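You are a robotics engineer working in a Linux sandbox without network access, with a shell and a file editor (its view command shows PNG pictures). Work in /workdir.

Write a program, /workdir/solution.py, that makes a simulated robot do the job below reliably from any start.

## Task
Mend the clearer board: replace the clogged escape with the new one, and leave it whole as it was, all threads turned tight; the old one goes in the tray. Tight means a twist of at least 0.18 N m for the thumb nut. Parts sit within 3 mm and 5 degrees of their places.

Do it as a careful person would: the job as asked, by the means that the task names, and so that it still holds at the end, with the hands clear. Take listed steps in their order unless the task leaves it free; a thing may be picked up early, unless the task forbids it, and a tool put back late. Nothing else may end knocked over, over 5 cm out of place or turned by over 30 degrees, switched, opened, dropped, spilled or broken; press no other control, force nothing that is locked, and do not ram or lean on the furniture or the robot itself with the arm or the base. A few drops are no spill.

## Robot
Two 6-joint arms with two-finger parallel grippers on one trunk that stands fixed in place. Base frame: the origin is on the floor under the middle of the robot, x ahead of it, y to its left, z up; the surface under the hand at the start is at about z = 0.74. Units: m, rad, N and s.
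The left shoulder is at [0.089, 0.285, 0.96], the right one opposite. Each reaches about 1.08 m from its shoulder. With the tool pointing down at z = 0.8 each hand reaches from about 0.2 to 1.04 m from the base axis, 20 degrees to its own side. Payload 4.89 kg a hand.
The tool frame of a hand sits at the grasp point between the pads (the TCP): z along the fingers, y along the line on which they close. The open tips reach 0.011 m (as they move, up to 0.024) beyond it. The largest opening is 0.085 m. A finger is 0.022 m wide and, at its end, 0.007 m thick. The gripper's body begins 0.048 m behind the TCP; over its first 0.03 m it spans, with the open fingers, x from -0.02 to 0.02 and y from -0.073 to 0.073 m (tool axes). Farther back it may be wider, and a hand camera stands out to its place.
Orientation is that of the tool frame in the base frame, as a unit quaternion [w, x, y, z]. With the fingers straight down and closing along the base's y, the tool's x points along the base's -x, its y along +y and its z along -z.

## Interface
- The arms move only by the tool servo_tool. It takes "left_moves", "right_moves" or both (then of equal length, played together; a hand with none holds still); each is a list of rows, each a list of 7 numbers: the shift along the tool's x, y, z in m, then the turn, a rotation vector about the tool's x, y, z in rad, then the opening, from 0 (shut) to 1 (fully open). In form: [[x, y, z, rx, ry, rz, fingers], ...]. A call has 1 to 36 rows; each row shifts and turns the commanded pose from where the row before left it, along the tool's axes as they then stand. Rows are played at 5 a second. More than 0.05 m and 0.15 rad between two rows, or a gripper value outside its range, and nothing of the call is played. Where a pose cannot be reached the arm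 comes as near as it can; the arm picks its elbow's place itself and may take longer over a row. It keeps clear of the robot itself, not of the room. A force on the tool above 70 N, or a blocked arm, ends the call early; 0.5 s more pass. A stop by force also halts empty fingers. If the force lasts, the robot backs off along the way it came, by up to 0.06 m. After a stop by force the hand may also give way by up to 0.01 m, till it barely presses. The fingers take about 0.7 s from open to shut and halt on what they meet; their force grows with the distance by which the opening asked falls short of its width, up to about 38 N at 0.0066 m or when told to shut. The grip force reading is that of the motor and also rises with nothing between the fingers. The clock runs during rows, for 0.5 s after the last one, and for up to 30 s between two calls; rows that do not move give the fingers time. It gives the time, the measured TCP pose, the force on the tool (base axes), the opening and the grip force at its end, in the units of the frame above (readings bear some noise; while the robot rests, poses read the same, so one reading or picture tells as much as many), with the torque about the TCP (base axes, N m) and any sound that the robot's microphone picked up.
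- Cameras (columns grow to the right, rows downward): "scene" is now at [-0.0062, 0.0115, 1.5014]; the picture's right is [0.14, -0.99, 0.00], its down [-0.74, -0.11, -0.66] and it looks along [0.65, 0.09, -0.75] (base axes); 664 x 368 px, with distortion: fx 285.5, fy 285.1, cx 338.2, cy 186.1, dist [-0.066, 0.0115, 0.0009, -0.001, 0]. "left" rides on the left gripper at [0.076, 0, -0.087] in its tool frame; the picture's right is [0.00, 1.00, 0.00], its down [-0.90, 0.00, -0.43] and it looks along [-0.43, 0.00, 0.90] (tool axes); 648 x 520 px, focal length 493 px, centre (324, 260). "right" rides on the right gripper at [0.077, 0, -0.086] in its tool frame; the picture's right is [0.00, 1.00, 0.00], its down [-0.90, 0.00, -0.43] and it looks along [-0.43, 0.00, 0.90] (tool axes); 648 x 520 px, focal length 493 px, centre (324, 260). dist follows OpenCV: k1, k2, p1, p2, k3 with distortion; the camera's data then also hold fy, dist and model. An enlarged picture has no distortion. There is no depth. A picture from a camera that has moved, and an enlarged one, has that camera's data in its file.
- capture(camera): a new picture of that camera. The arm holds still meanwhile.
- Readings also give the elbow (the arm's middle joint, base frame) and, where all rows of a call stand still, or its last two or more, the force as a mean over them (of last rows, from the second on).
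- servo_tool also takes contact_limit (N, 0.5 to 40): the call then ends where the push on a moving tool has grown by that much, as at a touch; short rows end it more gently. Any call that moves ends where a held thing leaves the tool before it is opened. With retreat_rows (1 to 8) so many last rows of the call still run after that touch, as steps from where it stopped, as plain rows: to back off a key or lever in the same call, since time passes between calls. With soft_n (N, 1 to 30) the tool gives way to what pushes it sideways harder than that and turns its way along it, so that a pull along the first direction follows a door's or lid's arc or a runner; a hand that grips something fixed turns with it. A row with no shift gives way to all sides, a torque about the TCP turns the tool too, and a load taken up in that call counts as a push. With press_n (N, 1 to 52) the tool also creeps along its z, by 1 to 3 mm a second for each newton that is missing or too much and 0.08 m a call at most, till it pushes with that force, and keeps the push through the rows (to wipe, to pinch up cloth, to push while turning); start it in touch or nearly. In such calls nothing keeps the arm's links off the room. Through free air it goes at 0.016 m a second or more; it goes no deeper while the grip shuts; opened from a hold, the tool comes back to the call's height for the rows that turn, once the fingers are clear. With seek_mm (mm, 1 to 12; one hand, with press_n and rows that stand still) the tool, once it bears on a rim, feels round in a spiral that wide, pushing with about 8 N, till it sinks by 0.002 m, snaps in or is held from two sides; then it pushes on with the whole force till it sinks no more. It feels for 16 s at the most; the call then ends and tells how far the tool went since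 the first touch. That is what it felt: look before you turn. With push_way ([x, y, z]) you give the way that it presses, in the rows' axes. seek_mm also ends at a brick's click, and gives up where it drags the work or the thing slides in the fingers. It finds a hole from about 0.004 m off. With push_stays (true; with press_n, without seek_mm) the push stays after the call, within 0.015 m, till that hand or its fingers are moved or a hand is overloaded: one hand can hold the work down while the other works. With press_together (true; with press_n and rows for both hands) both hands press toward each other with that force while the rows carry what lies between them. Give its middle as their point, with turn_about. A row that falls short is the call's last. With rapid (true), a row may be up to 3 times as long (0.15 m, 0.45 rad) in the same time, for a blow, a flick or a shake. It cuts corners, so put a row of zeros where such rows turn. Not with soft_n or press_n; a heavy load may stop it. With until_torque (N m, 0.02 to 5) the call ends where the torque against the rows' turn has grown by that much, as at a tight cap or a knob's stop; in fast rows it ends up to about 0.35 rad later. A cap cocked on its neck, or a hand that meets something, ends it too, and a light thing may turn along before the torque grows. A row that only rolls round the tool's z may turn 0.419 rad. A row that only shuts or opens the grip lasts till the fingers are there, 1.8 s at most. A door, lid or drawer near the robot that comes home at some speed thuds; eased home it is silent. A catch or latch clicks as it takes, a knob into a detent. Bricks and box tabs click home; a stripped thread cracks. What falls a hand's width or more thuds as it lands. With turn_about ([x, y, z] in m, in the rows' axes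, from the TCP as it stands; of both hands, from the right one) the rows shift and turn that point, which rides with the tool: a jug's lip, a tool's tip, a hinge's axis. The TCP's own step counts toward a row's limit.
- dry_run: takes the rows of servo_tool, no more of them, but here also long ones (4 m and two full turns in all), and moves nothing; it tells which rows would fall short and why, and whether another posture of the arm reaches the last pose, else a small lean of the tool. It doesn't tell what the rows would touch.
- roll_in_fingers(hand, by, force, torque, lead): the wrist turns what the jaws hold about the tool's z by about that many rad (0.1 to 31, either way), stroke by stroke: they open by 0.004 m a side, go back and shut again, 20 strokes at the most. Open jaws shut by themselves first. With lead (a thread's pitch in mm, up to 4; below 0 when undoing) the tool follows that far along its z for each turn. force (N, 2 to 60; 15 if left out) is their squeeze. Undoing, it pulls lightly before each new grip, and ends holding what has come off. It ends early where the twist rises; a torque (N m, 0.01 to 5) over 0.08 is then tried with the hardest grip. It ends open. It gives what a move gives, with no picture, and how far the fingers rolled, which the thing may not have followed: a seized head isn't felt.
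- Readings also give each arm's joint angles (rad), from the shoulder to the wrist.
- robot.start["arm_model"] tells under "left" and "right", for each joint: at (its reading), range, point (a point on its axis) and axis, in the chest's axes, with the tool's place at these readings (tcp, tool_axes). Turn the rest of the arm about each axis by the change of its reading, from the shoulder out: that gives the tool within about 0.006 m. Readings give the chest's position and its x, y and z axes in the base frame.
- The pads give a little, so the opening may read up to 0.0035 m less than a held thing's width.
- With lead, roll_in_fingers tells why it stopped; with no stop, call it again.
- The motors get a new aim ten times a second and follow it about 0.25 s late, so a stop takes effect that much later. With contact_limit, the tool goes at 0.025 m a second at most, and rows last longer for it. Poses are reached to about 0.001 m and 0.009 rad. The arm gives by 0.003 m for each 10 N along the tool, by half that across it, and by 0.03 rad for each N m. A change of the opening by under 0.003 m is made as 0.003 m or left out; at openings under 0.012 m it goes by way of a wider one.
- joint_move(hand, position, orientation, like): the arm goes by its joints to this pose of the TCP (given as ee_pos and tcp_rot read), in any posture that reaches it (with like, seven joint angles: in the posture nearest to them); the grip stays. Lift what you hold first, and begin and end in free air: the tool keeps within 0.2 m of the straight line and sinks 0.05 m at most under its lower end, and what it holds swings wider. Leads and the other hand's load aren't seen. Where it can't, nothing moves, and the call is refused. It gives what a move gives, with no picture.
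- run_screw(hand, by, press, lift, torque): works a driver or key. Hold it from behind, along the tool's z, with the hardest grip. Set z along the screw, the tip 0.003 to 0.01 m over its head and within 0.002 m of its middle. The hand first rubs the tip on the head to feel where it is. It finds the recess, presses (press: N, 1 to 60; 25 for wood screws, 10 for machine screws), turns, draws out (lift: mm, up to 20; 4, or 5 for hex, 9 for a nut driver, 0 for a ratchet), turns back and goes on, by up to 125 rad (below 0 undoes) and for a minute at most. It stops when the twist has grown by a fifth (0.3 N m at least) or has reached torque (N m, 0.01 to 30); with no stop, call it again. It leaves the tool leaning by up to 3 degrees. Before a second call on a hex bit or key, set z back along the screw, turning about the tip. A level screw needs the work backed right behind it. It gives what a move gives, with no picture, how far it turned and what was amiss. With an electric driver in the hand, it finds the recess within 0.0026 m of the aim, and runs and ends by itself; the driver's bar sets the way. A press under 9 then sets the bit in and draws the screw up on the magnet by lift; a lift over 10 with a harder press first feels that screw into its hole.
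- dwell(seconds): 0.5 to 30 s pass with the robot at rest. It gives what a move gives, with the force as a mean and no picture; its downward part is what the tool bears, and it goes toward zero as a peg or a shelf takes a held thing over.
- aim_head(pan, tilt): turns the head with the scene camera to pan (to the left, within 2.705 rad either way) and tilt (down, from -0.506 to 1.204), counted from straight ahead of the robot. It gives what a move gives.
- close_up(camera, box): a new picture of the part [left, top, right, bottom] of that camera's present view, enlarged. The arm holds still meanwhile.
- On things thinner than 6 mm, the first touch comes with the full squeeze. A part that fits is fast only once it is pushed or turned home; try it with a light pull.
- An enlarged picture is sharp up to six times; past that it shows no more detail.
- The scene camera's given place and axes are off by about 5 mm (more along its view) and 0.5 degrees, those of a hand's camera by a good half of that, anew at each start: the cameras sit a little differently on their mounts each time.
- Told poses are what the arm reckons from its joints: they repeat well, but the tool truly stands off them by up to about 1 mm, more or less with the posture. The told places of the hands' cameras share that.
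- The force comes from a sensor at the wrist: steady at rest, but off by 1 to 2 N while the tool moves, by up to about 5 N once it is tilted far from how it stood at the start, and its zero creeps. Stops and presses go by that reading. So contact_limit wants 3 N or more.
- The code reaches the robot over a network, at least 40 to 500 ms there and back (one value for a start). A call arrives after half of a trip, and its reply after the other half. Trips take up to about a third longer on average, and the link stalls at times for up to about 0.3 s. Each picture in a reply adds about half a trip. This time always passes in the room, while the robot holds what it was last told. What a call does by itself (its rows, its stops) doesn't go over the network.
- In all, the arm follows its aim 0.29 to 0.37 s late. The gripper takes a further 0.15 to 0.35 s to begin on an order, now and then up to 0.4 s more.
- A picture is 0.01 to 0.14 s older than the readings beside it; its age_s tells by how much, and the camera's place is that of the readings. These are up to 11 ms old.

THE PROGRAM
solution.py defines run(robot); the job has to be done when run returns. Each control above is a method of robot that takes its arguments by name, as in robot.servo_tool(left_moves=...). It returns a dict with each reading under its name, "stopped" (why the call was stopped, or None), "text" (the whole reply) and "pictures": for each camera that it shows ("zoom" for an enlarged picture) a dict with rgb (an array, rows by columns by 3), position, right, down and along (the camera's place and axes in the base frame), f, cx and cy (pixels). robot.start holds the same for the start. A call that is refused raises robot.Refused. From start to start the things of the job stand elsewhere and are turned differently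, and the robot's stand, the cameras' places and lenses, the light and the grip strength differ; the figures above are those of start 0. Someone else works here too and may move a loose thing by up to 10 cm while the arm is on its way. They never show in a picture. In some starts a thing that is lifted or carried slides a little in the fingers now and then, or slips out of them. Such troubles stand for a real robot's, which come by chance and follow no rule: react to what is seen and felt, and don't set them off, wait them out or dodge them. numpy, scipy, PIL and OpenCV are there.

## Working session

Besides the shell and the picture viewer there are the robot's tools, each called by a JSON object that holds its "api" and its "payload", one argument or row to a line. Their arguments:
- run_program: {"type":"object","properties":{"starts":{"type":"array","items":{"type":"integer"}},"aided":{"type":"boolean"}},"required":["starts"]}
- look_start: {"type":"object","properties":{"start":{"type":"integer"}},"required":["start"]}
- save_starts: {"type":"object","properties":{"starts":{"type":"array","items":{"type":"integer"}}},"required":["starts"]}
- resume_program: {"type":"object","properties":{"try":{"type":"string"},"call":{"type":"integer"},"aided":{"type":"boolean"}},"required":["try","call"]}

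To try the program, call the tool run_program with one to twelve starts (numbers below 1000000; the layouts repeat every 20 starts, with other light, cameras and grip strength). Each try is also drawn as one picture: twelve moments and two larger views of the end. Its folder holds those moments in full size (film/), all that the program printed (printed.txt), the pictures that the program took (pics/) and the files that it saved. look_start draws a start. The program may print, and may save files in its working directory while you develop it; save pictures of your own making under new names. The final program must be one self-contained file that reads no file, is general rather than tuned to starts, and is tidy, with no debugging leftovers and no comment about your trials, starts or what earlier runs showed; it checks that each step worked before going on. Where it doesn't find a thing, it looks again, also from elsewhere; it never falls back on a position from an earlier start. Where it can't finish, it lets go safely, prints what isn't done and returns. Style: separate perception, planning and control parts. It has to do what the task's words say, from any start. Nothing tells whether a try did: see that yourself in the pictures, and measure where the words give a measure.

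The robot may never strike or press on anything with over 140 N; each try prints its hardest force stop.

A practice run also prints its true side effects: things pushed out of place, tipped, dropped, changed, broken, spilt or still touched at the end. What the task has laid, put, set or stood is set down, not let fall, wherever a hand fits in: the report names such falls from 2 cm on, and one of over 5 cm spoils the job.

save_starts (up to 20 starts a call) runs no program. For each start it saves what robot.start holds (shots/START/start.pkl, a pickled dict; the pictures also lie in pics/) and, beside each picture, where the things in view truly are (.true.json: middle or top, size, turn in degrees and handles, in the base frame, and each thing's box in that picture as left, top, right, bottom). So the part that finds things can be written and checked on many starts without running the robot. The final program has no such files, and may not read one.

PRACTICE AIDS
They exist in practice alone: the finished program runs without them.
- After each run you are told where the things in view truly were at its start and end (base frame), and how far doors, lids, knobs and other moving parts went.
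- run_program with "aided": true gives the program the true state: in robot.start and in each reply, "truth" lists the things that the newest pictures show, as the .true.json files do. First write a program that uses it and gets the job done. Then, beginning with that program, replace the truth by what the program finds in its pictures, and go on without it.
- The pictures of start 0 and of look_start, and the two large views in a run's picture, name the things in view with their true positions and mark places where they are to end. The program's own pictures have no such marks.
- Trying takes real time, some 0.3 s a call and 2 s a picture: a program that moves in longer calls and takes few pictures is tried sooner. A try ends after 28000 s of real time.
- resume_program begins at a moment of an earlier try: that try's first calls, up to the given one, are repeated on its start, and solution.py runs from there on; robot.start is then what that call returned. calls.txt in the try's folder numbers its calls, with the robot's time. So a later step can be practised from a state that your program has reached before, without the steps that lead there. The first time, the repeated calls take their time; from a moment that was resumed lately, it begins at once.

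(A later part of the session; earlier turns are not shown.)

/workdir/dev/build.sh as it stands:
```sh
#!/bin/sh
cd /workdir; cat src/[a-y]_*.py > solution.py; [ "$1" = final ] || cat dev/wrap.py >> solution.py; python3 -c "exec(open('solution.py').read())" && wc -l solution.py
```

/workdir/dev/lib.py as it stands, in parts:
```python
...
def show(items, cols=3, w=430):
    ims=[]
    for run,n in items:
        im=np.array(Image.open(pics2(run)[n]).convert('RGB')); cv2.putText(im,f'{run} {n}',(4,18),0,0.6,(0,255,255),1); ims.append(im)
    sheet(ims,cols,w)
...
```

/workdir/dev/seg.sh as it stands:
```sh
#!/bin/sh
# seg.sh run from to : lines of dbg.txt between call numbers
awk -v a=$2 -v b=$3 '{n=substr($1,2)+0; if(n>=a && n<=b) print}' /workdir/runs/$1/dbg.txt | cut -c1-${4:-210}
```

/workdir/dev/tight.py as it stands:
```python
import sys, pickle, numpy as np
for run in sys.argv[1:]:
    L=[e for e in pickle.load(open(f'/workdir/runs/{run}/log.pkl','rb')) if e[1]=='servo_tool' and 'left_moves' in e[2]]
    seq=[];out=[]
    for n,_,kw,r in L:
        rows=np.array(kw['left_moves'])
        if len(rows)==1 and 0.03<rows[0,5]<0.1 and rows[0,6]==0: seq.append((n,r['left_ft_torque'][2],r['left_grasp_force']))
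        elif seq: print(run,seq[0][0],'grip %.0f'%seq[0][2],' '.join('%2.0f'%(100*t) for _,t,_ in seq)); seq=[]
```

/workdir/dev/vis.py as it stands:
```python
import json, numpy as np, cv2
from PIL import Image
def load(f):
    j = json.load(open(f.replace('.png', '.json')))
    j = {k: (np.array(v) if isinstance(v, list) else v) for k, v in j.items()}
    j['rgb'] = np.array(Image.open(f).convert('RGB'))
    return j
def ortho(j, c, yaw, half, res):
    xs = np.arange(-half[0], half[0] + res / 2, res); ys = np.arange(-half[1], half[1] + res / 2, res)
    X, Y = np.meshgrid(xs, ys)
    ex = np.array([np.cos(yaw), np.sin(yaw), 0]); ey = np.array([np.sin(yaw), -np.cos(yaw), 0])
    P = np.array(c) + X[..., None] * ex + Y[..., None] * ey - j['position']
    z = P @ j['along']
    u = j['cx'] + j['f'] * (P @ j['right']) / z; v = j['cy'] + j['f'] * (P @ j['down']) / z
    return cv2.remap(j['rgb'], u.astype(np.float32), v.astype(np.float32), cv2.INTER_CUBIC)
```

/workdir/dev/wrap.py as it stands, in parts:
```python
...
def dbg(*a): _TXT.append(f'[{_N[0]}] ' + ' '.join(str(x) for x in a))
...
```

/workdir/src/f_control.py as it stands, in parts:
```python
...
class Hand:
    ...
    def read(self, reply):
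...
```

```bash
cd /workdir; dev/seg.sh 023_start4 172 192 200 | head -40; echo; dev/seg.sh 023_start4 222 246 200 | head -50; python3 dev/tight.py 023_start4 023_start10 023_start12 023_start17
```

```text
[172]    l t341 3 rows  [626.9  -9.4 807.2] j7 2.854 F [-0.7, 0.3, -4.9] Tz -0.03 w 0.0259 35.3  
[173]    l t342 3 rows  [626.9  -9.4 807.2] j7 2.854 F [-1.0, 0.5, 0.3] Tz -0.03 w 0.0259 34.5  
[174]    l t343 1 rows  [626.9  -9.4 807.2] j7 2.854 F [-0.5, 0.3, 0.8] Tz -0.02 w 0.0381 0.0  
[175]    l t347 14 rows  [627.2  -9.4 806. ] j7 -2.852 F [-0.4, 0.7, 0.9] Tz -0.01 w 0.0381 0.0  
[176]    l t348 1 rows  [627.1  -9.4 806.1] j7 -2.852 F [-0.4, 0.7, 0.9] Tz -0.01 w 0.0256 34.6  
[177]    l t352 14 rows  [626.9  -9.3 807.6] j7 2.848 F [-0.2, 0.5, 0.6] Tz -0.01 w 0.0256 35.1  
[178]    l t353 3 rows  [626.9  -9.5 809.5] j7 2.847 F [-0.2, 0.5, 0.0] Tz -0.02 w 0.0256 34.6  
[179]    l t354 3 rows  [626.8  -9.3 811.4] j7 2.847 F [-0.3, -0.1, -0.3] Tz -0.03 w 0.0256 35.1  
[180]    l t356 3 rows  [626.8  -9.4 813.2] j7 2.847 F [-0.4, 0.4, -0.6] Tz -0.02 w 0.0256 34.8  
[181]    l t357 3 rows {'contact_limit': 5.0} [627.6  -9.1 818.6] j7 2.847 F [-0.6, -0.2, 0.0] Tz -0.03 w 0.0256 34.9  
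[182]    l t358 2 rows  [627.5  -9.2 818.6] j7 2.847 F [-0.7, -0.2, -0.1] Tz -0.02 w 0.0256 34.5  
[183]    l t362 18 rows  [690.1 -14.  818.7] j7 0.503 F [-1.2, 0.1, 0.6] Tz -0.02 w 0.0 28.1 stopped in row 18 (left hand): the held thing left the tool 
[184]    l t364 1 rows  [690.1 -14.  818.7] j7 0.503 F [-1.1, 0.0, 0.7] Tz -0.02 w 0.0381 0.1  
[184] >>> Setback: the right nut is not between the fingers as it should be
[185]    l t367 13 rows  [ 567.6   37.2 1044.8] j7 0.499 F [0.0, 0.3, 0.5] Tz -0.02 w 0.0381 0.0  
[186]    TRUE [('clearer', 0.623, 0.041, 0.761, -86.0, 0), ('clogged', 0.623, 0.041, 0.762, -86.0, 0), ('perfora', 0.623, 0.041, 0.778, -86.0, 0), ('thumb n', 0.691, -0.013, 0.762, -100.0, 0)]
[186]   sight board 1 (622.8 39.7 764.0 | 94.1 tilt 0.0) -> (622.0 39.5 764.0 | 94.0 tilt 0.0) [[0.93, 0.8, 0.78]]
[187]    l t368 1 rows  [ 567.6   37.2 1044.9] j7 0.499 F [-0.2, 0.1, 0.8] Tz 0.0 w 0.0381 0.0  
[188]    l t371 11 rows  [638.9  42.  852.7] j7 0.449 F [0.2, 0.5, 2.1] Tz -0.01 w 0.0381 0.1  
[189]   sight cover 1 (622.0 39.5 772.0 | 94.0 tilt 0.0) -> (622.6 39.6 772.0 | 94.0 tilt 0.0) []
[190]    l t374 7 rows  [700.4  36.7 887.1] j7 0.433 F [-0.8, 0.4, 1.0] Tz -0.02 w 0.0381 0.0  
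[192]    l t376 6 rows  [690.7  44.9 887. ] j7 0.428 F [0.1, -0.2, 0.9] Tz -0.03 w 0.0381 0.1  

[222]    r t430 1 rows  [ 499.2 -599.5 1043.1] j7 -0.672 F [0.4, -0.3, 0.1] Tz -0.02 w 0.0851 0.1  
[223]    r t434 17 rows  [ 519.3 -351.9  944.7] j7 -1.456 F [0.2, 0.4, 0.8] Tz 0.01 w 0.0851 0.1  
[224]    TRUE [('perfora', 0.555, 0.147, 0.762, -86.0, 0)]
[224]   sight tray 1 (524.5 -333.4 772.0 | -14.9 tilt 0.0) -> (524.6 -325.8 772.0 | -13.9 tilt 0.0) [[0.97, 0.97, 0.53]]
[225]    r t439 21 rows  [623.8  55.  850.1] j7 -1.121 F [0.2, 0.2, 0.9] Tz -0.01 w 0.0851 0.1  
[226]   sight clogged escape 1 (622.6 39.6 770.0 | 94.0 tilt 0.0) -> (621.7 41.6 770.0 | 94.3 tilt 0.0) [[0.69, 0.28, 0.26]]
[227]    r t441 1 rows  [623.9  54.9 850.4] j7 -1.121 F [0.1, 0.3, 0.9] Tz -0.01 w 0.0659 0.0  
[228]    r t443 3 rows  [624.1  41.  807.2] j7 -1.147 F [0.0, 0.1, 0.1] Tz -0.01 w 0.0659 0.1  
[229]    r t445 9 rows {'contact_limit': 4.0} [624.3  41.3 777. ] j7 -1.145 F [0.6, 0.1, -0.1] Tz 0.0 w 0.0659 0.1  
[230]    r t447 1 rows  [624.3  41.4 777.1] j7 -1.145 F [0.0, -0.3, 1.3] Tz -0.06 w 0.052 23.1  
[231]    r t449 9 rows {'contact_limit': 5.0} [624.   41.1 813.5] j7 -1.145 F [0.8, 0.1, 0.0] Tz -0.01 w 0.052 22.8  
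[232]    TRUE [('clogged', 0.624, 0.041, 0.798, -86.0, 0)]
[232]   sight clogged escape 20 (621.4 41.3 806.4 | 94.3 tilt 11.5) -> (622.2 41.9 806.8 | 94.4 tilt 0.3) [[0.66, 0.65, 0.64]]
[232] check_grasp ('clogged escape', array([-0.62,  0.08, -0.37, -0.32, -0.15, -0.14]))
[233]    r t452 2 rows  [624.   41.1 813.5] j7 -1.145 F [0.8, -0.2, 0.1] Tz 0.0 w 0.052 23.0  
[234]    r t454 8 rows  [ 635.2 -111.3  814.1] j7 -1.363 F [0.3, 0.2, 0.5] Tz 0.0 w 0.0477 0.0 stopped in row 8 (right hand): the held thing left the tool 
[235]    r t455 1 rows  [ 635.5 -111.6  814.2] j7 -1.361 F [0.5, 0.1, 0.1] Tz -0.02 w 0.0643 0.1  
[235] >>> Setback: the clogged escape is not between the fingers as it should be
[236]    r t460 22 rows  [ 568.1   35.  1043.2] j7 0.461 F [1.0, 0.1, 0.0] Tz 0.0 w 0.0643 0.0  
[237]    TRUE [('clogged', 0.632, -0.064, 0.779, -86.0, 12)]
[237]   sight board 1 (622.6 39.6 764.0 | 94.0 tilt 0.0) -> (620.8 41.4 764.0 | 94.4 tilt 0.0) [[0.95, 0.95, 0.8]]
[238]    r t462 1 rows  [ 568.1   35.  1043.2] j7 0.461 F [0.8, 0.0, 0.1] Tz 0.0 w 0.0851 0.0  
[239]    r t466 17 rows  [ 520.6 -345.4  951.8] j7 -1.457 F [0.3, 0.0, 0.4] Tz -0.01 w 0.0851 0.0  
[240]   sight tray 1 (524.6 -325.8 772.0 | -13.9 tilt 0.0) -> (524.4 -325.9 772.0 | -14.1 tilt 0.0) [[0.98, 0.98, 0.58]]
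[241]    r t470 17 rows  [632.4 -92.6 887.1] j7 -1.342 F [0.1, 0.5, 0.5] Tz 0.03 w 0.0851 0.1  
[242]   sight clogged escape 30 (632.5 -108.6 788.0 | 94.9 tilt 0.0) -> (630.7 -66.0 787.2 | 94.2 tilt 11.5) [[0.76, 0.75, 0.75]]
[243]    r t492 6 rows  [631.7 -50.  867.1] j7 -1.271 F [0.2, 0.8, 0.7] Tz 0.0 w 0.0851 0.1  
[244]   sight clogged escape 30 (630.7 -66.0 788.0 | 94.2 tilt 0.0) -> (630.7 -66.0 787.0 | 94.2 tilt 11.5) [[0.73, 0.73, 0.73]]
[245]    r t514 1 rows  [631.6 -50.  867.1] j7 -1.262 F [-0.2, 0.9, 0.5] Tz 0.02 w 0.0664 0.1  
[246]    r t515 3 rows  [632.4 -68.3 823.2] j7 -1.356 F [0.9, 0.7, 0.1] Tz 0.04 w 0.0664 0.0  
023_start4 370 grip 35 -1 12 13 13 28 28 33 41
023_start4 436 grip 35  1  8 11 19 21 26 34 40
023_start10 388 grip 43 18 23 20 31 41 44
023_start10 452 grip 44  9 24 36 41
023_start12 343 grip 41 15 22 25 32 35
023_start12 406 grip 41  7  9 24 37 36
023_start17 345 grip 39 25 31 34
023_start17 406 grip 39 18 25 36 37
```

```bash
cd /workdir; dev/seg.sh 023_start10 240 275 200 | head -70
```

```text
[240]    l t424 2 rows  [472.7 121.7 819.6] j7 0.461 F [1.0, -0.8, -0.4] Tz 0.01 w 0.012 43.2  
[241]    l t430 31 rows {'contact_limit': 4.0} [472.3 121.9 783.2] j7 0.461 F [0.0, -0.3, 0.7] Tz 0.03 w 0.012 44.0 stopped in row 28 (left hand): TOUCH 
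[241] lower ('cover', 0.4)
[242]    l t431 1 rows  [472.3 121.9 783.1] j7 0.461 F [0.4, -0.1, 0.6] Tz 0.02 w 0.024 0.0  
[243]    l t433 5 rows  [472.4 122.1 812.7] j7 0.461 F [0.6, 0.1, 0.0] Tz 0.0 w 0.024 0.1  
[243] >>> putting the clogged escape in the tray
[244]    l t438 21 rows  [ 502.5  599.8 1050.1] j7 -0.672 F [0.8, -0.4, 0.2] Tz 0.01 w 0.024 0.1  
[245]    r t440 1 rows  [ 496.8 -599.3 1043.7] j7 -0.674 F [-0.3, 0.7, -0.1] Tz 0.01 w 0.0852 0.0  
[246]    r t444 17 rows  [ 545.7 -348.8  945.6] j7 -1.482 F [0.1, 0.2, 0.1] Tz 0.01 w 0.0852 0.0  
[247]    TRUE [('perfora', 0.473, 0.123, 0.762, -84.0, 0)]
[247]   sight tray 1 (552.3 -330.0 772.0 | -12.2 tilt 0.0) -> (560.5 -332.3 772.0 | -12.8 tilt 0.0) [[0.94, 0.94, 0.55]]
[248]    r t449 20 rows  [538.9  34.2 849.2] j7 -1.122 F [0.1, -0.3, 0.1] Tz 0.0 w 0.0852 0.1  
[249]   sight clogged escape 1 (543.9 18.3 770.0 | 95.7 tilt 0.0) -> (544.8 17.0 770.0 | 95.8 tilt 0.0) [[0.77, 0.77, 0.28]]
[250]    r t451 1 rows  [539.   34.3 849.4] j7 -1.122 F [-0.3, 0.3, 0.3] Tz 0.0 w 0.0664 0.0  
[251]    r t453 3 rows  [543.8  17.8 807.7] j7 -1.14 F [0.1, -0.4, 0.5] Tz 0.01 w 0.0664 0.0  
[252]    r t455 9 rows {'contact_limit': 4.0} [543.8  18.2 777.4] j7 -1.14 F [-0.3, -0.1, 0.6] Tz 0.0 w 0.0664 0.0  
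[253]    r t457 1 rows  [543.8  18.2 777.6] j7 -1.14 F [-0.3, -0.1, 0.4] Tz 0.0 w 0.052 21.1  
[254]    r t460 9 rows {'contact_limit': 5.0} [543.8  17.8 814.4] j7 -1.14 F [0.2, 0.3, -1.0] Tz -0.01 w 0.052 20.9  
[255]    TRUE [('clogged', 0.544, 0.019, 0.799, -84.0, 0)]
[255]   sight clogged escape 20 (544.8 16.6 806.8 | 95.8 tilt 11.5) -> (545.1 17.3 806.8 | 95.8 tilt 0.3) [[0.72, 0.7, 0.45]]
[255] check_grasp ('clogged escape', array([-0.18, -0.03,  0.39, -0.03, -0.24, -0.18]))
[256]    r t462 2 rows  [543.7  17.8 814.3] j7 -1.136 F [0.0, 0.3, -0.4] Tz -0.01 w 0.052 20.9  
[257]    r t464 7 rows  [553.  -81.6 814.4] j7 -1.293 F [-0.1, 0.5, -0.7] Tz 0.0 w 0.0468 0.1 stopped in row 5 (right hand): the held thing left the tool 
[258]    r t465 1 rows  [553.2 -81.6 814.6] j7 -1.293 F [-0.1, 1.0, -0.4] Tz 0.0 w 0.064 0.0  
[258] >>> Setback: the clogged escape is not between the fingers as it should be
[259]    r t471 22 rows  [ 487.5   13.1 1044.2] j7 0.468 F [0.1, -0.3, -0.2] Tz 0.01 w 0.064 0.2  
[260]    TRUE [('clogged', 0.547, -0.024, 0.762, -84.0, 0)]
[260]   sight board 1 (543.9 18.3 764.0 | 95.7 tilt 0.0) -> (544.5 17.3 764.0 | 95.8 tilt 0.0) [[0.97, 0.83, 0.83]]
[261]    r t473 1 rows  [ 487.6   13.1 1044.3] j7 0.468 F [0.7, -0.2, -0.3] Tz 0.0 w 0.0848 0.0  
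[262]    r t477 16 rows  [ 554.6 -351.2  951.7] j7 -1.478 F [0.3, -0.5, 0.4] Tz 0.01 w 0.0848 0.2  
[263]   sight tray 1 (560.5 -332.3 772.0 | -12.8 tilt 0.0) -> (560.2 -332.3 772.0 | -12.5 tilt 0.0) [[0.97, 0.95, 0.55]]
[264]    r t481 17 rows  [551.6 -66.5 886.7] j7 -1.276 F [0.3, 0.0, 0.0] Tz 0.0 w 0.0848 0.0  
[265]   sight clogged escape 30 (555.3 -83.1 788.0 | 96.0 tilt 0.0) -> (548.3 -25.9 770.6 | 95.8 tilt 0.5) [[0.84, 0.84, 0.84]]
[266]    r t504 7 rows  [545.7  -8.8 850.4] j7 -1.185 F [0.1, 0.6, 0.1] Tz 0.02 w 0.0848 0.1  
[267]   sight clogged escape 30 (548.3 -25.9 788.0 | 95.8 tilt 0.0) -> (548.4 -25.7 770.5 | 95.8 tilt 0.3) [[0.85, 0.85, 0.85]]
[268]    r t525 1 rows  [545.8  -8.8 850.5] j7 -1.185 F [0.3, 0.2, 0.5] Tz 0.01 w 0.066 0.0  
[269]    r t527 3 rows  [547.1 -25.1 807.7] j7 -1.203 F [0.1, 0.1, 0.2] Tz 0.0 w 0.066 0.0  
[270]    r t529 9 rows {'contact_limit': 4.0} [547.7 -25.6 778.3] j7 -1.203 F [0.3, 0.1, 0.1] Tz 0.01 w 0.066 0.1  
[271]    r t531 1 rows  [547.7 -25.6 778.4] j7 -1.206 F [-0.5, 0.2, 0.1] Tz 0.01 w 0.052 20.8  
[272]    r t533 9 rows {'contact_limit': 5.0} [547.4 -25.6 814.6] j7 -1.206 F [-0.3, 0.2, -1.0] Tz -0.01 w 0.052 20.9  
[273]    TRUE [('clogged', 0.547, -0.024, 0.798, -84.0, 0)]
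[273]   sight clogged escape 20 (548.1 -25.7 806.7 | 95.8 tilt 11.5) -> (548.7 -25.9 806.5 | 95.9 tilt 0.3) [[0.67, 0.66, 0.45]]
[273] check_grasp ('clogged escape', array([-0.38, -0.07,  0.9 ,  0.14, -0.74,  0.06]))
[274]    r t536 2 rows  [547.6 -25.8 815.4] j7 -1.206 F [0.0, 0.4, -0.8] Tz -0.02 w 0.052 20.9  
[275]    r t538 6 rows  [ 557.8 -131.6  816.1] j7 -1.379 F [-0.3, 0.7, -0.4] Tz 0.0 w 0.052 21.3  
```

View /workdir/runs/023_start4/film.png

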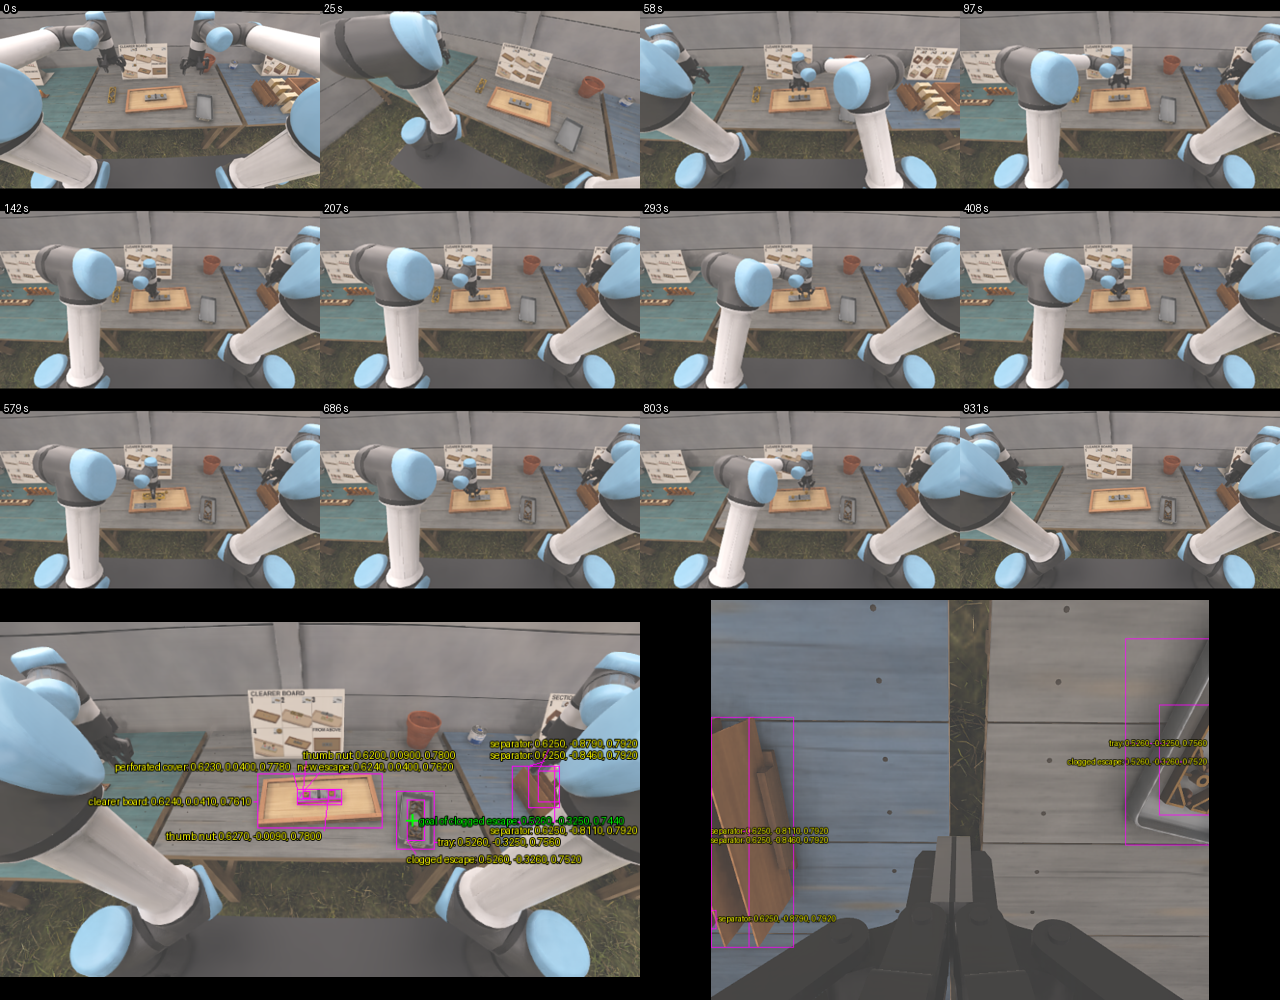

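```bash
cd /workdir; cat dev/lib.py | head -50; grep -n 'sight new escape\|sight clogged' runs/023_start17/dbg.txt | cut -c1-150; for s in 4 10; do grep -l . runs/01*_start$s/printed.txt | while read f; do echo $f; grep Setback $f | head -3; done; done
```

```text
import sys, glob, json, time
sys.path.insert(0,'/workdir/dev')
from vis import load
from PIL import Image, ImageDraw
for f in sorted(glob.glob('/workdir/src/[a-y]_*.py')): exec(compile(open(f).read(), f, 'exec'))
np.set_printoptions(precision=4, suppress=True, linewidth=170)
def truths(s):
    T={}
    for f in glob.glob(f'/workdir/shots/{s%20}/pics/*.true.json'):
        for t in json.load(open(f))['things']:
            if 'centre' in t: T.setdefault(t['name'],t)
    return T
def draw(view, fits, up=1, crop=None, text=''):
    im=cv2.resize(view.rgb.astype(np.uint8),None,fx=up,fy=up,interpolation=cv2.INTER_CUBIC)
    for o,p in fits:
        for u,v in (view.project(apply(p,o.points))+.5)*up-.5:
            if abs(u)<1e4 and abs(v)<1e4: cv2.circle(im,(int(round(u*16)),int(round(v*16))),12,(255,0,0),-1,cv2.LINE_AA,4)
    cv2.putText(im,text,(4,14),0,0.5,(0,255,255),1)
    return im
def sheet(ims, cols=3, w=530, out='/workdir/pics/m.png'):
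    h=max(int(w*i.shape[0]/i.shape[1]) for i in ims); M=np.zeros((h*((len(ims)+cols-1)//cols),w*cols,3),np.uint8)
    for k,i in enumerate(ims):
        i=cv2.resize(i,(w,int(w*i.shape[0]/i.shape[1])),interpolation=cv2.INTER_AREA); M[k//cols*h:k//cols*h+i.shape[0],k%cols*w:k%cols*w+w]=i
    Image.fromarray(M).save(out)
import pickle
def replay(run, outline=None):
    """yield (n, view, plane, reach, result, truth) for the finds of a run"""
    L=pickle.load(open(f'/workdir/runs/{run}/log.pkl','rb')); calls={e[0]:e for e in L if e[1]!='find'}
    F=pics(run)
    for n,name,kw,r in L:
        if name=='find' and (outline is None or kw['outline']==outline):
            v=View(load(F[n])); v.pose=kw['pose']; v.file=F[n]
            yield n,v,kw,r,calls[n][3].get('truth')
def pics(run):
    L=pickle.load(open(f'/workdir/runs/{run}/log.pkl','rb'))
    fs=sorted([f for f in glob.glob(f'/workdir/runs/{run}/pics/*.png') if not f.split('/')[-1].startswith('000')],key=lambda f:int(f.split('/')[-1].split('_')[0]))
    ns=[e[0] for e in L if e[1] in('capture','close_up')]
    assert len(ns)==len(fs),(len(ns),len(fs))
    return dict(zip(ns,fs))
def pics2(run):
    """call number -> picture file, by calls.txt"""
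    fs=sorted([f for f in glob.glob(f'/workdir/runs/{run}/pics/*.png') if not f.split('/')[-1].startswith('000')],key=lambda f:int(f.split('/')[-1].split('_')[0]))
    ns=[int(l.split()[0].rstrip(':.')) for l in open(f'/workdir/runs/{run}/calls.txt') if 'capture' in l or 'close_up' in l]
    assert len(ns)==len(fs),(len(ns),len(fs))
    return dict(zip(ns,fs))
def show(items, cols=3, w=430):
    ims=[]
    for run,n in items:
        im=np.array(Image.open(pics2(run)[n]).convert('RGB')); cv2.putText(im,f'{run} {n}',(4,18),0,0.6,(0,255,255),1); ims.append(im)
    sheet(ims,cols,w)
215:[223]   sight clogged escape 1 (617.6 -69.6 770.0 | 72.7 tilt 0.0) -> (615.8 -68.6 770.0 | 73.3 tilt 0.0) [[0.69, 0.68, 0.24]]
222:[229]   sight clogged escape 20 (615.4 -69.1 806.2 | 73.3 tilt 11.5) -> (614.6 -68.4 806.3 | 73.3 tilt 0.3) [[0.73, 0.73, 0.73]]
229:[234]   sight clogged escape 20 (596.0 -450.3 795.6 | 10.4 tilt 11.3) -> (595.6 -450.5 795.6 | 10.4 tilt 0.1) [[0.72, 0.7, 0.7]]
238:[240]   sight clogged escape 1 (596.3 -450.4 760.3 | 10.4 tilt 0.0) -> (596.1 -450.5 760.3 | 10.3 tilt 0.0) [[0.88, 0.88, 0.31]]
245:[246]   sight new escape 1 (517.7 293.6 756.0 | 21.4 tilt 0.0) -> (524.3 298.2 756.0 | 21.4 tilt 0.0) [[0.88, 0.88, 0.36]]
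251:[251]   sight new escape 20 (524.1 298.3 795.3 | 21.4 tilt 11.5) -> (524.0 298.5 795.8 | 21.4 tilt 0.3) [[0.74, 0.74, 0.74]]
264:[260]   sight new escape 20 (600.4 -125.6 807.3 | -107.1 tilt 11.5) -> (600.7 -125.5 806.6 | -107.2 tilt 0.1) [[0.73, 0.72, 0.72]]
273:[266]   sight new escape 1 (617.1 -68.8 769.9 | -106.8 tilt 0.3) -> (617.0 -68.5 769.9 | -106.8 tilt 0.3) [[0.87, 0.87, 0.22]]
runs/015_start4/printed.txt
[204] Setback: the tray's floor was not felt
runs/016_start10/printed.txt
[152] Setback: the left nut is not between the fingers as it should be
[207] Setback: the right nut is not where it seemed to be
[281] Setback: the right nut is not where it seemed to be
runs/017_start10/printed.txt
```

```bash
cd /workdir; python3 -c "
exec(open('dev/lib.py').read())
show([('023_start17',223),('023_start17',246),('023_start17',266),('023_start12',[int(l.split(']')[0][1:]) for l in open('runs/023_start12/dbg.txt') if 'sight new escape 1 ' in l][0])],2,640)
"
```

```text
(no output)
```

View /workdir/pics/m.png

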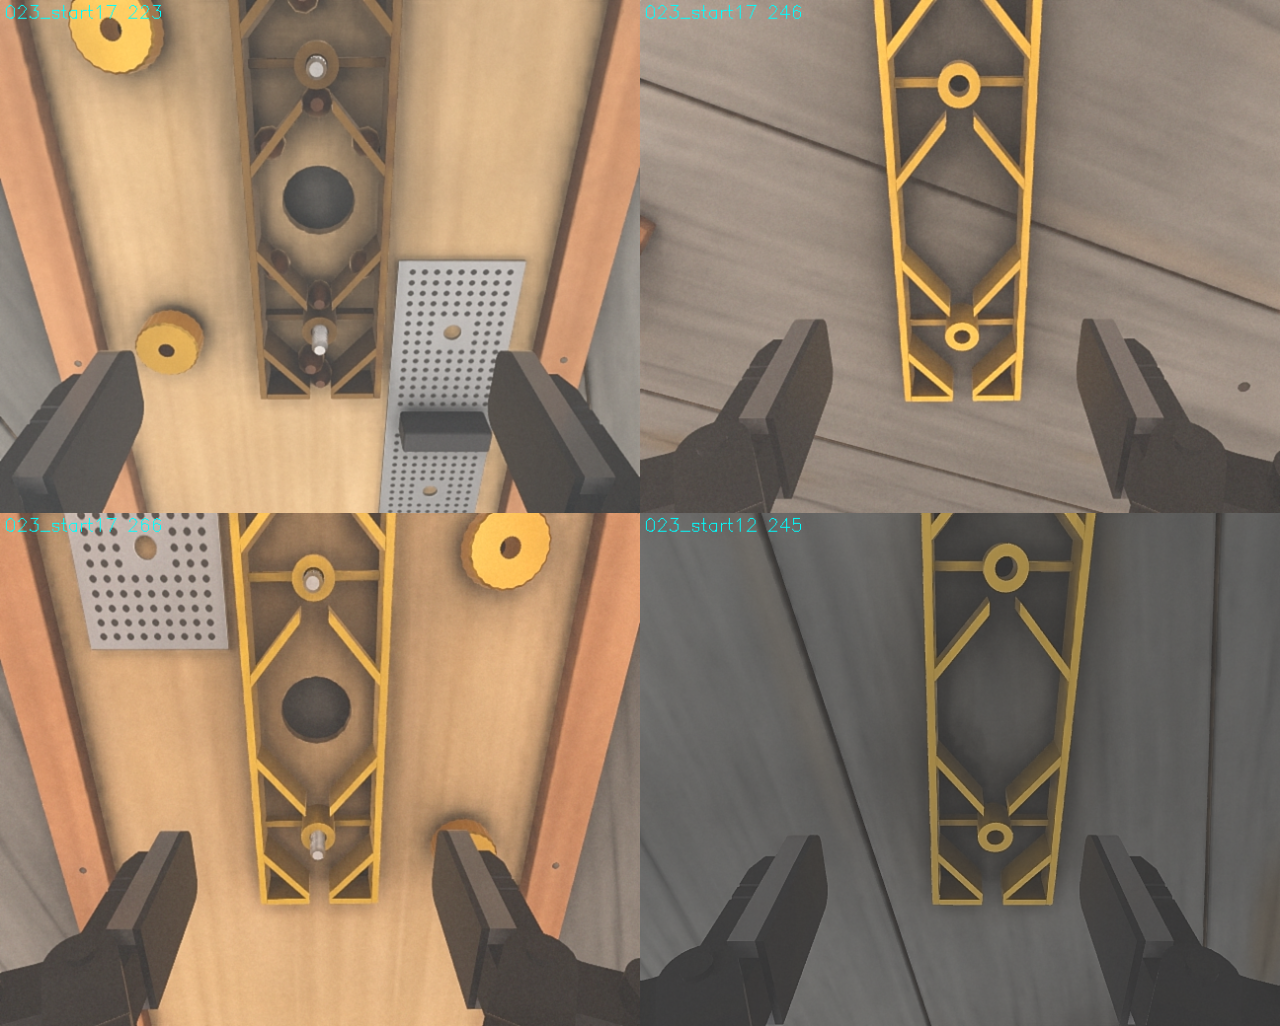

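```bash
cd /workdir; echo '{"drop":0.1,"most":4,"seed":11}' > dev/cfg.json; dev/build.sh
```

```text
1591 solution.py
```

{"api": "run_program", "payload": {
  "starts": [1,7,13,19],
  "aided": true
}}

```text
start 1: the program ran to its end; ended at 1066 s after 455 calls; force stops 0; side effects: none; picture: runs/024_start1/film.png
truly, at the start (base frame, m): clearer board middle [0.588, -0.074, 0.761], turned -83.0 degrees; new escape middle [0.666, 0.347, 0.748], turned 171.0 degrees; perforated cover middle [0.588, -0.074, 0.778], turned -83.0 degrees; thumb nut middle [0.581, -0.025, 0.78], turned -83.0 degrees; thumb nut middle [0.594, -0.124, 0.78], turned -83.0 degrees; clogged escape middle [0.588, -0.074, 0.762], turned -83.0 degrees; tray top [0.544, -0.436, 0.744], turned -96.0 degrees; tray middle [0.544, -0.436, 0.756], turned -96.0 degrees; leaflet middle [0.9, -0.186, 0.873], turned -83.0 degrees; clay plant pot middle [0.95, -0.54, 0.81], turned -98.0 degrees
truly, at the end (base frame, m): clearer board middle [0.586, -0.073, 0.761], turned -83.0 degrees; new escape middle [0.587, -0.074, 0.762], turned 96.0 degrees; perforated cover middle [0.586, -0.073, 0.778], turned -83.0 degrees; thumb nut middle [0.58, -0.024, 0.78], turned 16.0 degrees; thumb nut middle [0.593, -0.123, 0.78], turned 10.0 degrees; clogged escape middle [0.544, -0.437, 0.752], turned 174.0 degrees; tray top [0.544, -0.436, 0.744], turned -96.0 degrees; tray middle [0.544, -0.436, 0.756], turned -96.0 degrees; separator middle [0.575, -0.911, 0.792], turned 0.0 degrees
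[189] # injected drop of cover
[192] Setback: the cover is not between the fingers as it should be
[248] # injected drop of new escape
[251] Setback: the new escape is not between the fingers as it should be
[265] # injected drop of new escape
[268] Setback: the new escape is not between the fingers as it should be
[278] # injected drop of new escape
[281] Setback: the new escape is not between the fingers as it should be

start 7: the program ran to its end; ended at 920 s after 442 calls; force stops 0; side effects: none; picture: runs/024_start7/film.png
truly, at the start (base frame, m): clearer board middle [0.703, 0.122, 0.761], turned -95.0 degrees; new escape middle [0.636, 0.43, 0.748], turned 15.0 degrees; perforated cover middle [0.703, 0.122, 0.778], turned -95.0 degrees; thumb nut middle [0.708, 0.172, 0.78], turned -95.0 degrees; thumb nut middle [0.699, 0.073, 0.78], turned -95.0 degrees; clogged escape middle [0.703, 0.122, 0.762], turned -95.0 degrees; tray top [0.707, -0.236, 0.744], turned -111.0 degrees; tray middle [0.707, -0.236, 0.756], turned -111.0 degrees
truly, at the end (base frame, m): clearer board middle [0.704, 0.122, 0.761], turned -95.0 degrees; new escape middle [0.705, 0.122, 0.762], turned -95.0 degrees; perforated cover middle [0.704, 0.121, 0.778], turned -95.0 degrees; thumb nut middle [0.708, 0.172, 0.78], turned 6.0 degrees; thumb nut middle [0.699, 0.072, 0.78], turned -3.0 degrees; clogged escape middle [0.707, -0.236, 0.752], turned 159.0 degrees; tray top [0.707, -0.237, 0.744], turned -110.0 degrees; separator middle [0.675, -0.711, 0.792], turned 0.0 degrees; separator middle [0.675, -0.746, 0.792], turned 0.0 degrees; separator middle [0.675, -0.779, 0.792], turned 0.0 degrees; comb section middle [0.519, -0.892, 0.794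], turned -92.0 degrees; comb section middle [0.601, -0.892, 0.794], turned -87.0 degrees; comb section middle [0.683, -0.892, 0.794], turned -91.0 degrees
[207] # injected drop of clogged escape
[210] Setback: the clogged escape is not between the fingers as it should be
[252] # injected drop of new escape
[255] Setback: the new escape is not between the fingers as it should be
[286] # injected drop of cover
[289] Setback: the cover is not between the fingers as it should be

start 13: the program ran to its end; ended at 1133 s after 513 calls; force stops 0; side effects: none; picture: runs/024_start13/film.png
truly, at the start (base frame, m): clearer board middle [0.658, 0.134, 0.761], turned -88.0 degrees; new escape middle [0.491, 0.503, 0.748], turned 29.0 degrees; perforated cover middle [0.658, 0.134, 0.778], turned -88.0 degrees; thumb nut middle [0.656, 0.184, 0.78], turned -88.0 degrees; thumb nut middle [0.659, 0.084, 0.78], turned -88.0 degrees; clogged escape middle [0.658, 0.134, 0.762], turned -88.0 degrees; tray top [0.526, -0.24, 0.744], turned -114.0 degrees; tray middle [0.526, -0.24, 0.756], turned -114.0 degrees
truly, at the end (base frame, m): clearer board middle [0.658, 0.132, 0.761], turned -88.0 degrees; new escape middle [0.659, 0.132, 0.762], turned -88.0 degrees; perforated cover middle [0.659, 0.132, 0.778], turned -88.0 degrees; thumb nut middle [0.656, 0.182, 0.78], turned 126.0 degrees; thumb nut middle [0.66, 0.082, 0.78], turned 53.0 degrees; clogged escape middle [0.526, -0.242, 0.752], turned 156.0 degrees; tray top [0.526, -0.24, 0.744], turned -114.0 degrees; separator middle [0.625, -0.711, 0.792], turned 0.0 degrees; separator middle [0.625, -0.746, 0.792], turned 0.0 degrees; separator middle [0.625, -0.779, 0.792], turned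 0.0 degrees; comb section middle [0.469, -0.892, 0.794], turned -92.0 degrees; comb section middle [0.551, -0.892, 0.794], turned -87.0 degrees; comb section middle [0.633, -0.892, 0.794], turned -91.0 degrees; comb section middle [0.715, -0.892, 0.794], turned -88.0 degrees
[136] Setback: the left nut is not between the fingers as it should be
[218] # injected drop of right nut
[221] Setback: the right nut is not between the fingers as it should be
[240] # injected drop of right nut
[243] Setback: the right nut is not between the fingers as it should be
[258] # injected drop of right nut
[261] Setback: the right nut is not between the fingers as it should be
[335] # injected drop of new escape
[338] Setback: the new escape is not between the fingers as it should be

start 19: the program ran to its end; ended at 1105 s after 478 calls; force stops 0; side effects: none; picture: runs/024_start19/film.png
truly, at the start (base frame, m): clearer board middle [0.572, 0.13, 0.761], turned -88.0 degrees; new escape middle [0.558, 0.456, 0.748], turned 178.0 degrees; perforated cover middle [0.572, 0.13, 0.778], turned -88.0 degrees; thumb nut middle [0.571, 0.18, 0.78], turned -88.0 degrees; thumb nut middle [0.574, 0.08, 0.78], turned -88.0 degrees; clogged escape middle [0.572, 0.13, 0.762], turned -88.0 degrees; tray top [0.477, -0.222, 0.744], turned -108.0 degrees; tray middle [0.477, -0.222, 0.756], turned -108.0 degrees; leaflet middle [0.859, 0.045, 0.873], turned -84.0 degrees
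truly, at the end (base frame, m): clearer board middle [0.574, 0.129, 0.761], turned -88.0 degrees; new escape middle [0.574, 0.129, 0.762], turned 92.0 degrees; perforated cover middle [0.573, 0.128, 0.778], turned -88.0 degrees; thumb nut middle [0.572, 0.179, 0.78], turned -1.0 degrees; thumb nut middle [0.575, 0.079, 0.78], turned 16.0 degrees; clogged escape middle [0.476, -0.223, 0.752], turned 162.0 degrees; tray top [0.477, -0.222, 0.744], turned -108.0 degrees; separator middle [0.575, -0.761, 0.792], turned 0.0 degrees; separator middle [0.575, -0.796, 0.792], turned 0.0 degrees; separator middle [0.575, -0.829, 0.792], turned 0.0 degrees; comb section middle [0.583, -0.942, 0.794], turned -91.0 degrees
[187] # injected drop of cover
[190] Setback: the cover is not between the fingers as it should be
[200] # injected drop of cover
[203] Setback: the cover is not between the fingers as it should be
[234] # injected drop of clogged escape
[237] Setback: the clogged escape is not between the fingers as it should be
[277] Setback: the new escape is not between the fingers as it should be
[292] # injected drop of new escape
[295] Setback: the new escape is not between the fingers as it should be
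[304] Setback: the fingers met something beside the new escape
```

```bash
cd /workdir; python3 dev/tight.py 024_start1 024_start7 024_start13 024_start19; dev/seg.sh 024_start19 290 318 190 | head -50
```

```text
024_start1 384 grip 40 17 25 26 30 37
024_start1 447 grip 40 -1 11 26 34 43
024_start7 371 grip 40 15 28 26 41 43
024_start7 434 grip 40 16 24 24 35 35
024_start13 441 grip 41 18 27 29 39 43
024_start13 504 grip 40 14 18 25 29 35 43
024_start19 404 grip 42 10 17 19 24 33 35
024_start19 468 grip 42  5 10 12 19 25 33 38
[290]    l t661 2 rows  [562.1 445.2 802.6] j7 -1.035 F [0.8, -0.4, -1.3] Tz -0.02 w 0.0521 20.2  
[291]    l t663 7 rows  [560.  429.3 802.2] j7 -1.815 F [0.6, -0.1, -0.7] Tz 0.0 w 0.0521 20.5  
[292]    l t666 8 rows  [565.8 279.6 813.4] j7 -1.511 F [0.5, -0.2, -0.7] Tz 0.02 w 0.0521 20.3  
[292] >>> # injected drop of new escape
[293]    l t667 3 rows  [569.3 204.8 813.3] j7 -1.374 F [1.0, -0.4, -0.5] Tz 0.01 w 0.0601 0.1  
[294]    l t668 2 rows  [568.9 204.8 813.3] j7 -1.374 F [0.8, -0.7, -0.1] Tz 0.01 w 0.0601 0.0  
[295]    l t669 1 rows  [568.9 204.7 813.3] j7 -1.374 F [0.8, -0.7, -0.3] Tz 0.01 w 0.0639 0.1  
[295] >>> Setback: the new escape is not between the fingers as it should be
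[296]    l t676 22 rows  [ 516.6  127.9 1044.2] j7 0.356 F [0.8, -0.3, -0.4] Tz 0.02 w 0.0639 0.0  
[297]    TRUE [('new esc', 0.568, 0.255, 0.767, 92.0, 3)]
[297]   sight board 1 (573.0 130.9 764.0 | 92.3 tilt 0.0) -> (573.0 130.9 764.0 | 92.3 tilt 0.0) [[0.95, 0.81, 0.75]]
[298]    l t679 1 rows  [ 516.6  128.3 1044.3] j7 0.354 F [0.5, -0.1, -0.2] Tz 0.01 w 0.0673 0.1  
[299]    l t684 20 rows  [568.9 189.6 886.8] j7 -1.347 F [0.8, -0.4, -0.1] Tz 0.01 w 0.0673 0.1  
[300]   sight new escape 30 (569.9 205.9 788.0 | -87.8 tilt 0.0) -> (567.8 255.3 774.6 | -87.6 tilt 3.2) [[0.83, 0.83, 0.83]]
[301]    l t704 7 rows  [567.6 238.2 854.8] j7 -1.438 F [0.3, -0.4, 0.0] Tz 0.02 w 0.0673 0.0  
[302]   sight new escape 30 (567.8 255.3 788.0 | -87.6 tilt 0.0) -> (567.9 255.3 774.7 | -87.6 tilt 2.9) [[0.89, 0.89, 0.89]]
[303]    l t724 3 rows  [566.6 254.4 811.9] j7 -1.445 F [0.4, -0.8, 0.4] Tz 0.01 w 0.0673 0.0  
[304]    l t726 9 rows {'contact_limit': 4.0} [567.5 254.4 786.9] j7 -1.445 F [0.6, -1.1, 0.8] Tz 0.01 w 0.0673 0.6 stopped in row 9 (left hand): TOUCH 
[304] >>> Setback: the fingers met something beside the new escape
[305]    l t732 22 rows  [ 515.3  126.8 1043.9] j7 0.365 F [0.9, -0.6, -0.4] Tz 0.01 w 0.0673 0.2  
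[306]   sight board 1 (573.0 130.9 764.0 | 92.3 tilt 0.0) -> (573.1 131.0 764.0 | 92.2 tilt 0.0) [[0.95, 0.8, 0.74]]
[307]    l t737 21 rows  [567.4 238.3 855.3] j7 -1.438 F [0.4, -0.7, -0.2] Tz 0.0 w 0.0673 0.0  
[308]   sight new escape 1 (568.1 255.4 774.7 | -87.6 tilt 2.9) -> (568.0 255.1 774.7 | -87.6 tilt 2.9) [[0.87, 0.4, 0.26]]
[309]    l t740 3 rows  [566.5 254.1 811.7] j7 -1.445 F [0.9, -0.9, -0.1] Tz 0.02 w 0.0673 0.1  
[310]    l t742 9 rows {'contact_limit': 4.0} [567.6 253.8 782.3] j7 -1.445 F [1.1, -0.7, 0.4] Tz 0.03 w 0.0673 0.0  
[311]    l t744 1 rows  [567.5 253.8 782.4] j7 -1.445 F [0.7, -0.9, 0.4] Tz 0.02 w 0.0521 17.7  
[312]    l t746 8 rows {'contact_limit': 5.0} [567.  253.1 814.3] j7 -1.443 F [0.4, -1.0, -0.9] Tz 0.0 w 0.0521 17.6  
[313]    TRUE [('new esc', 0.567, 0.254, 0.798, 92.0, 3)]
[313]   sight new escape 20 (567.5 254.4 806.6 | -88.1 tilt 11.7) -> (567.8 254.4 806.5 | -87.5 tilt 2.6) [[0.72, 0.72, 0.72]]
[313] check_grasp ('new escape', array([-0.09, -0.23,  0.68,  0.44, -0.22, -0.17]))
[314]    l t749 2 rows  [566.7 253.6 814.9] j7 -1.464 F [0.4, -0.8, -0.4] Tz 0.0 w 0.0521 17.4  
[315]    l t751 6 rows  [572.8 130.2 814.5] j7 -1.241 F [0.3, -0.1, -0.7] Tz 0.0 w 0.0521 17.4  
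[316]    l t752 3 rows  [570.8 169.5 815.2] j7 -1.311 F [0.5, -1.1, -0.7] Tz 0.0 w 0.0521 16.8  
[317]    TRUE [('new esc', 0.571, 0.169, 0.799, 92.0, 0)]
[317]   find STUD_EDGES (571.2 181.0 782.0 | 92.2 tilt 0.0) [1.0, 1.0, 1.0, 1.0] (571.5 180.5 782.0 | 81.9 tilt 0.0)
[318]    l t755 6 rows  [574.1  69.1 814.6] j7 -1.147 F [0.4, -0.8, -0.7] Tz -0.01 w 0.0521 17.2  
```

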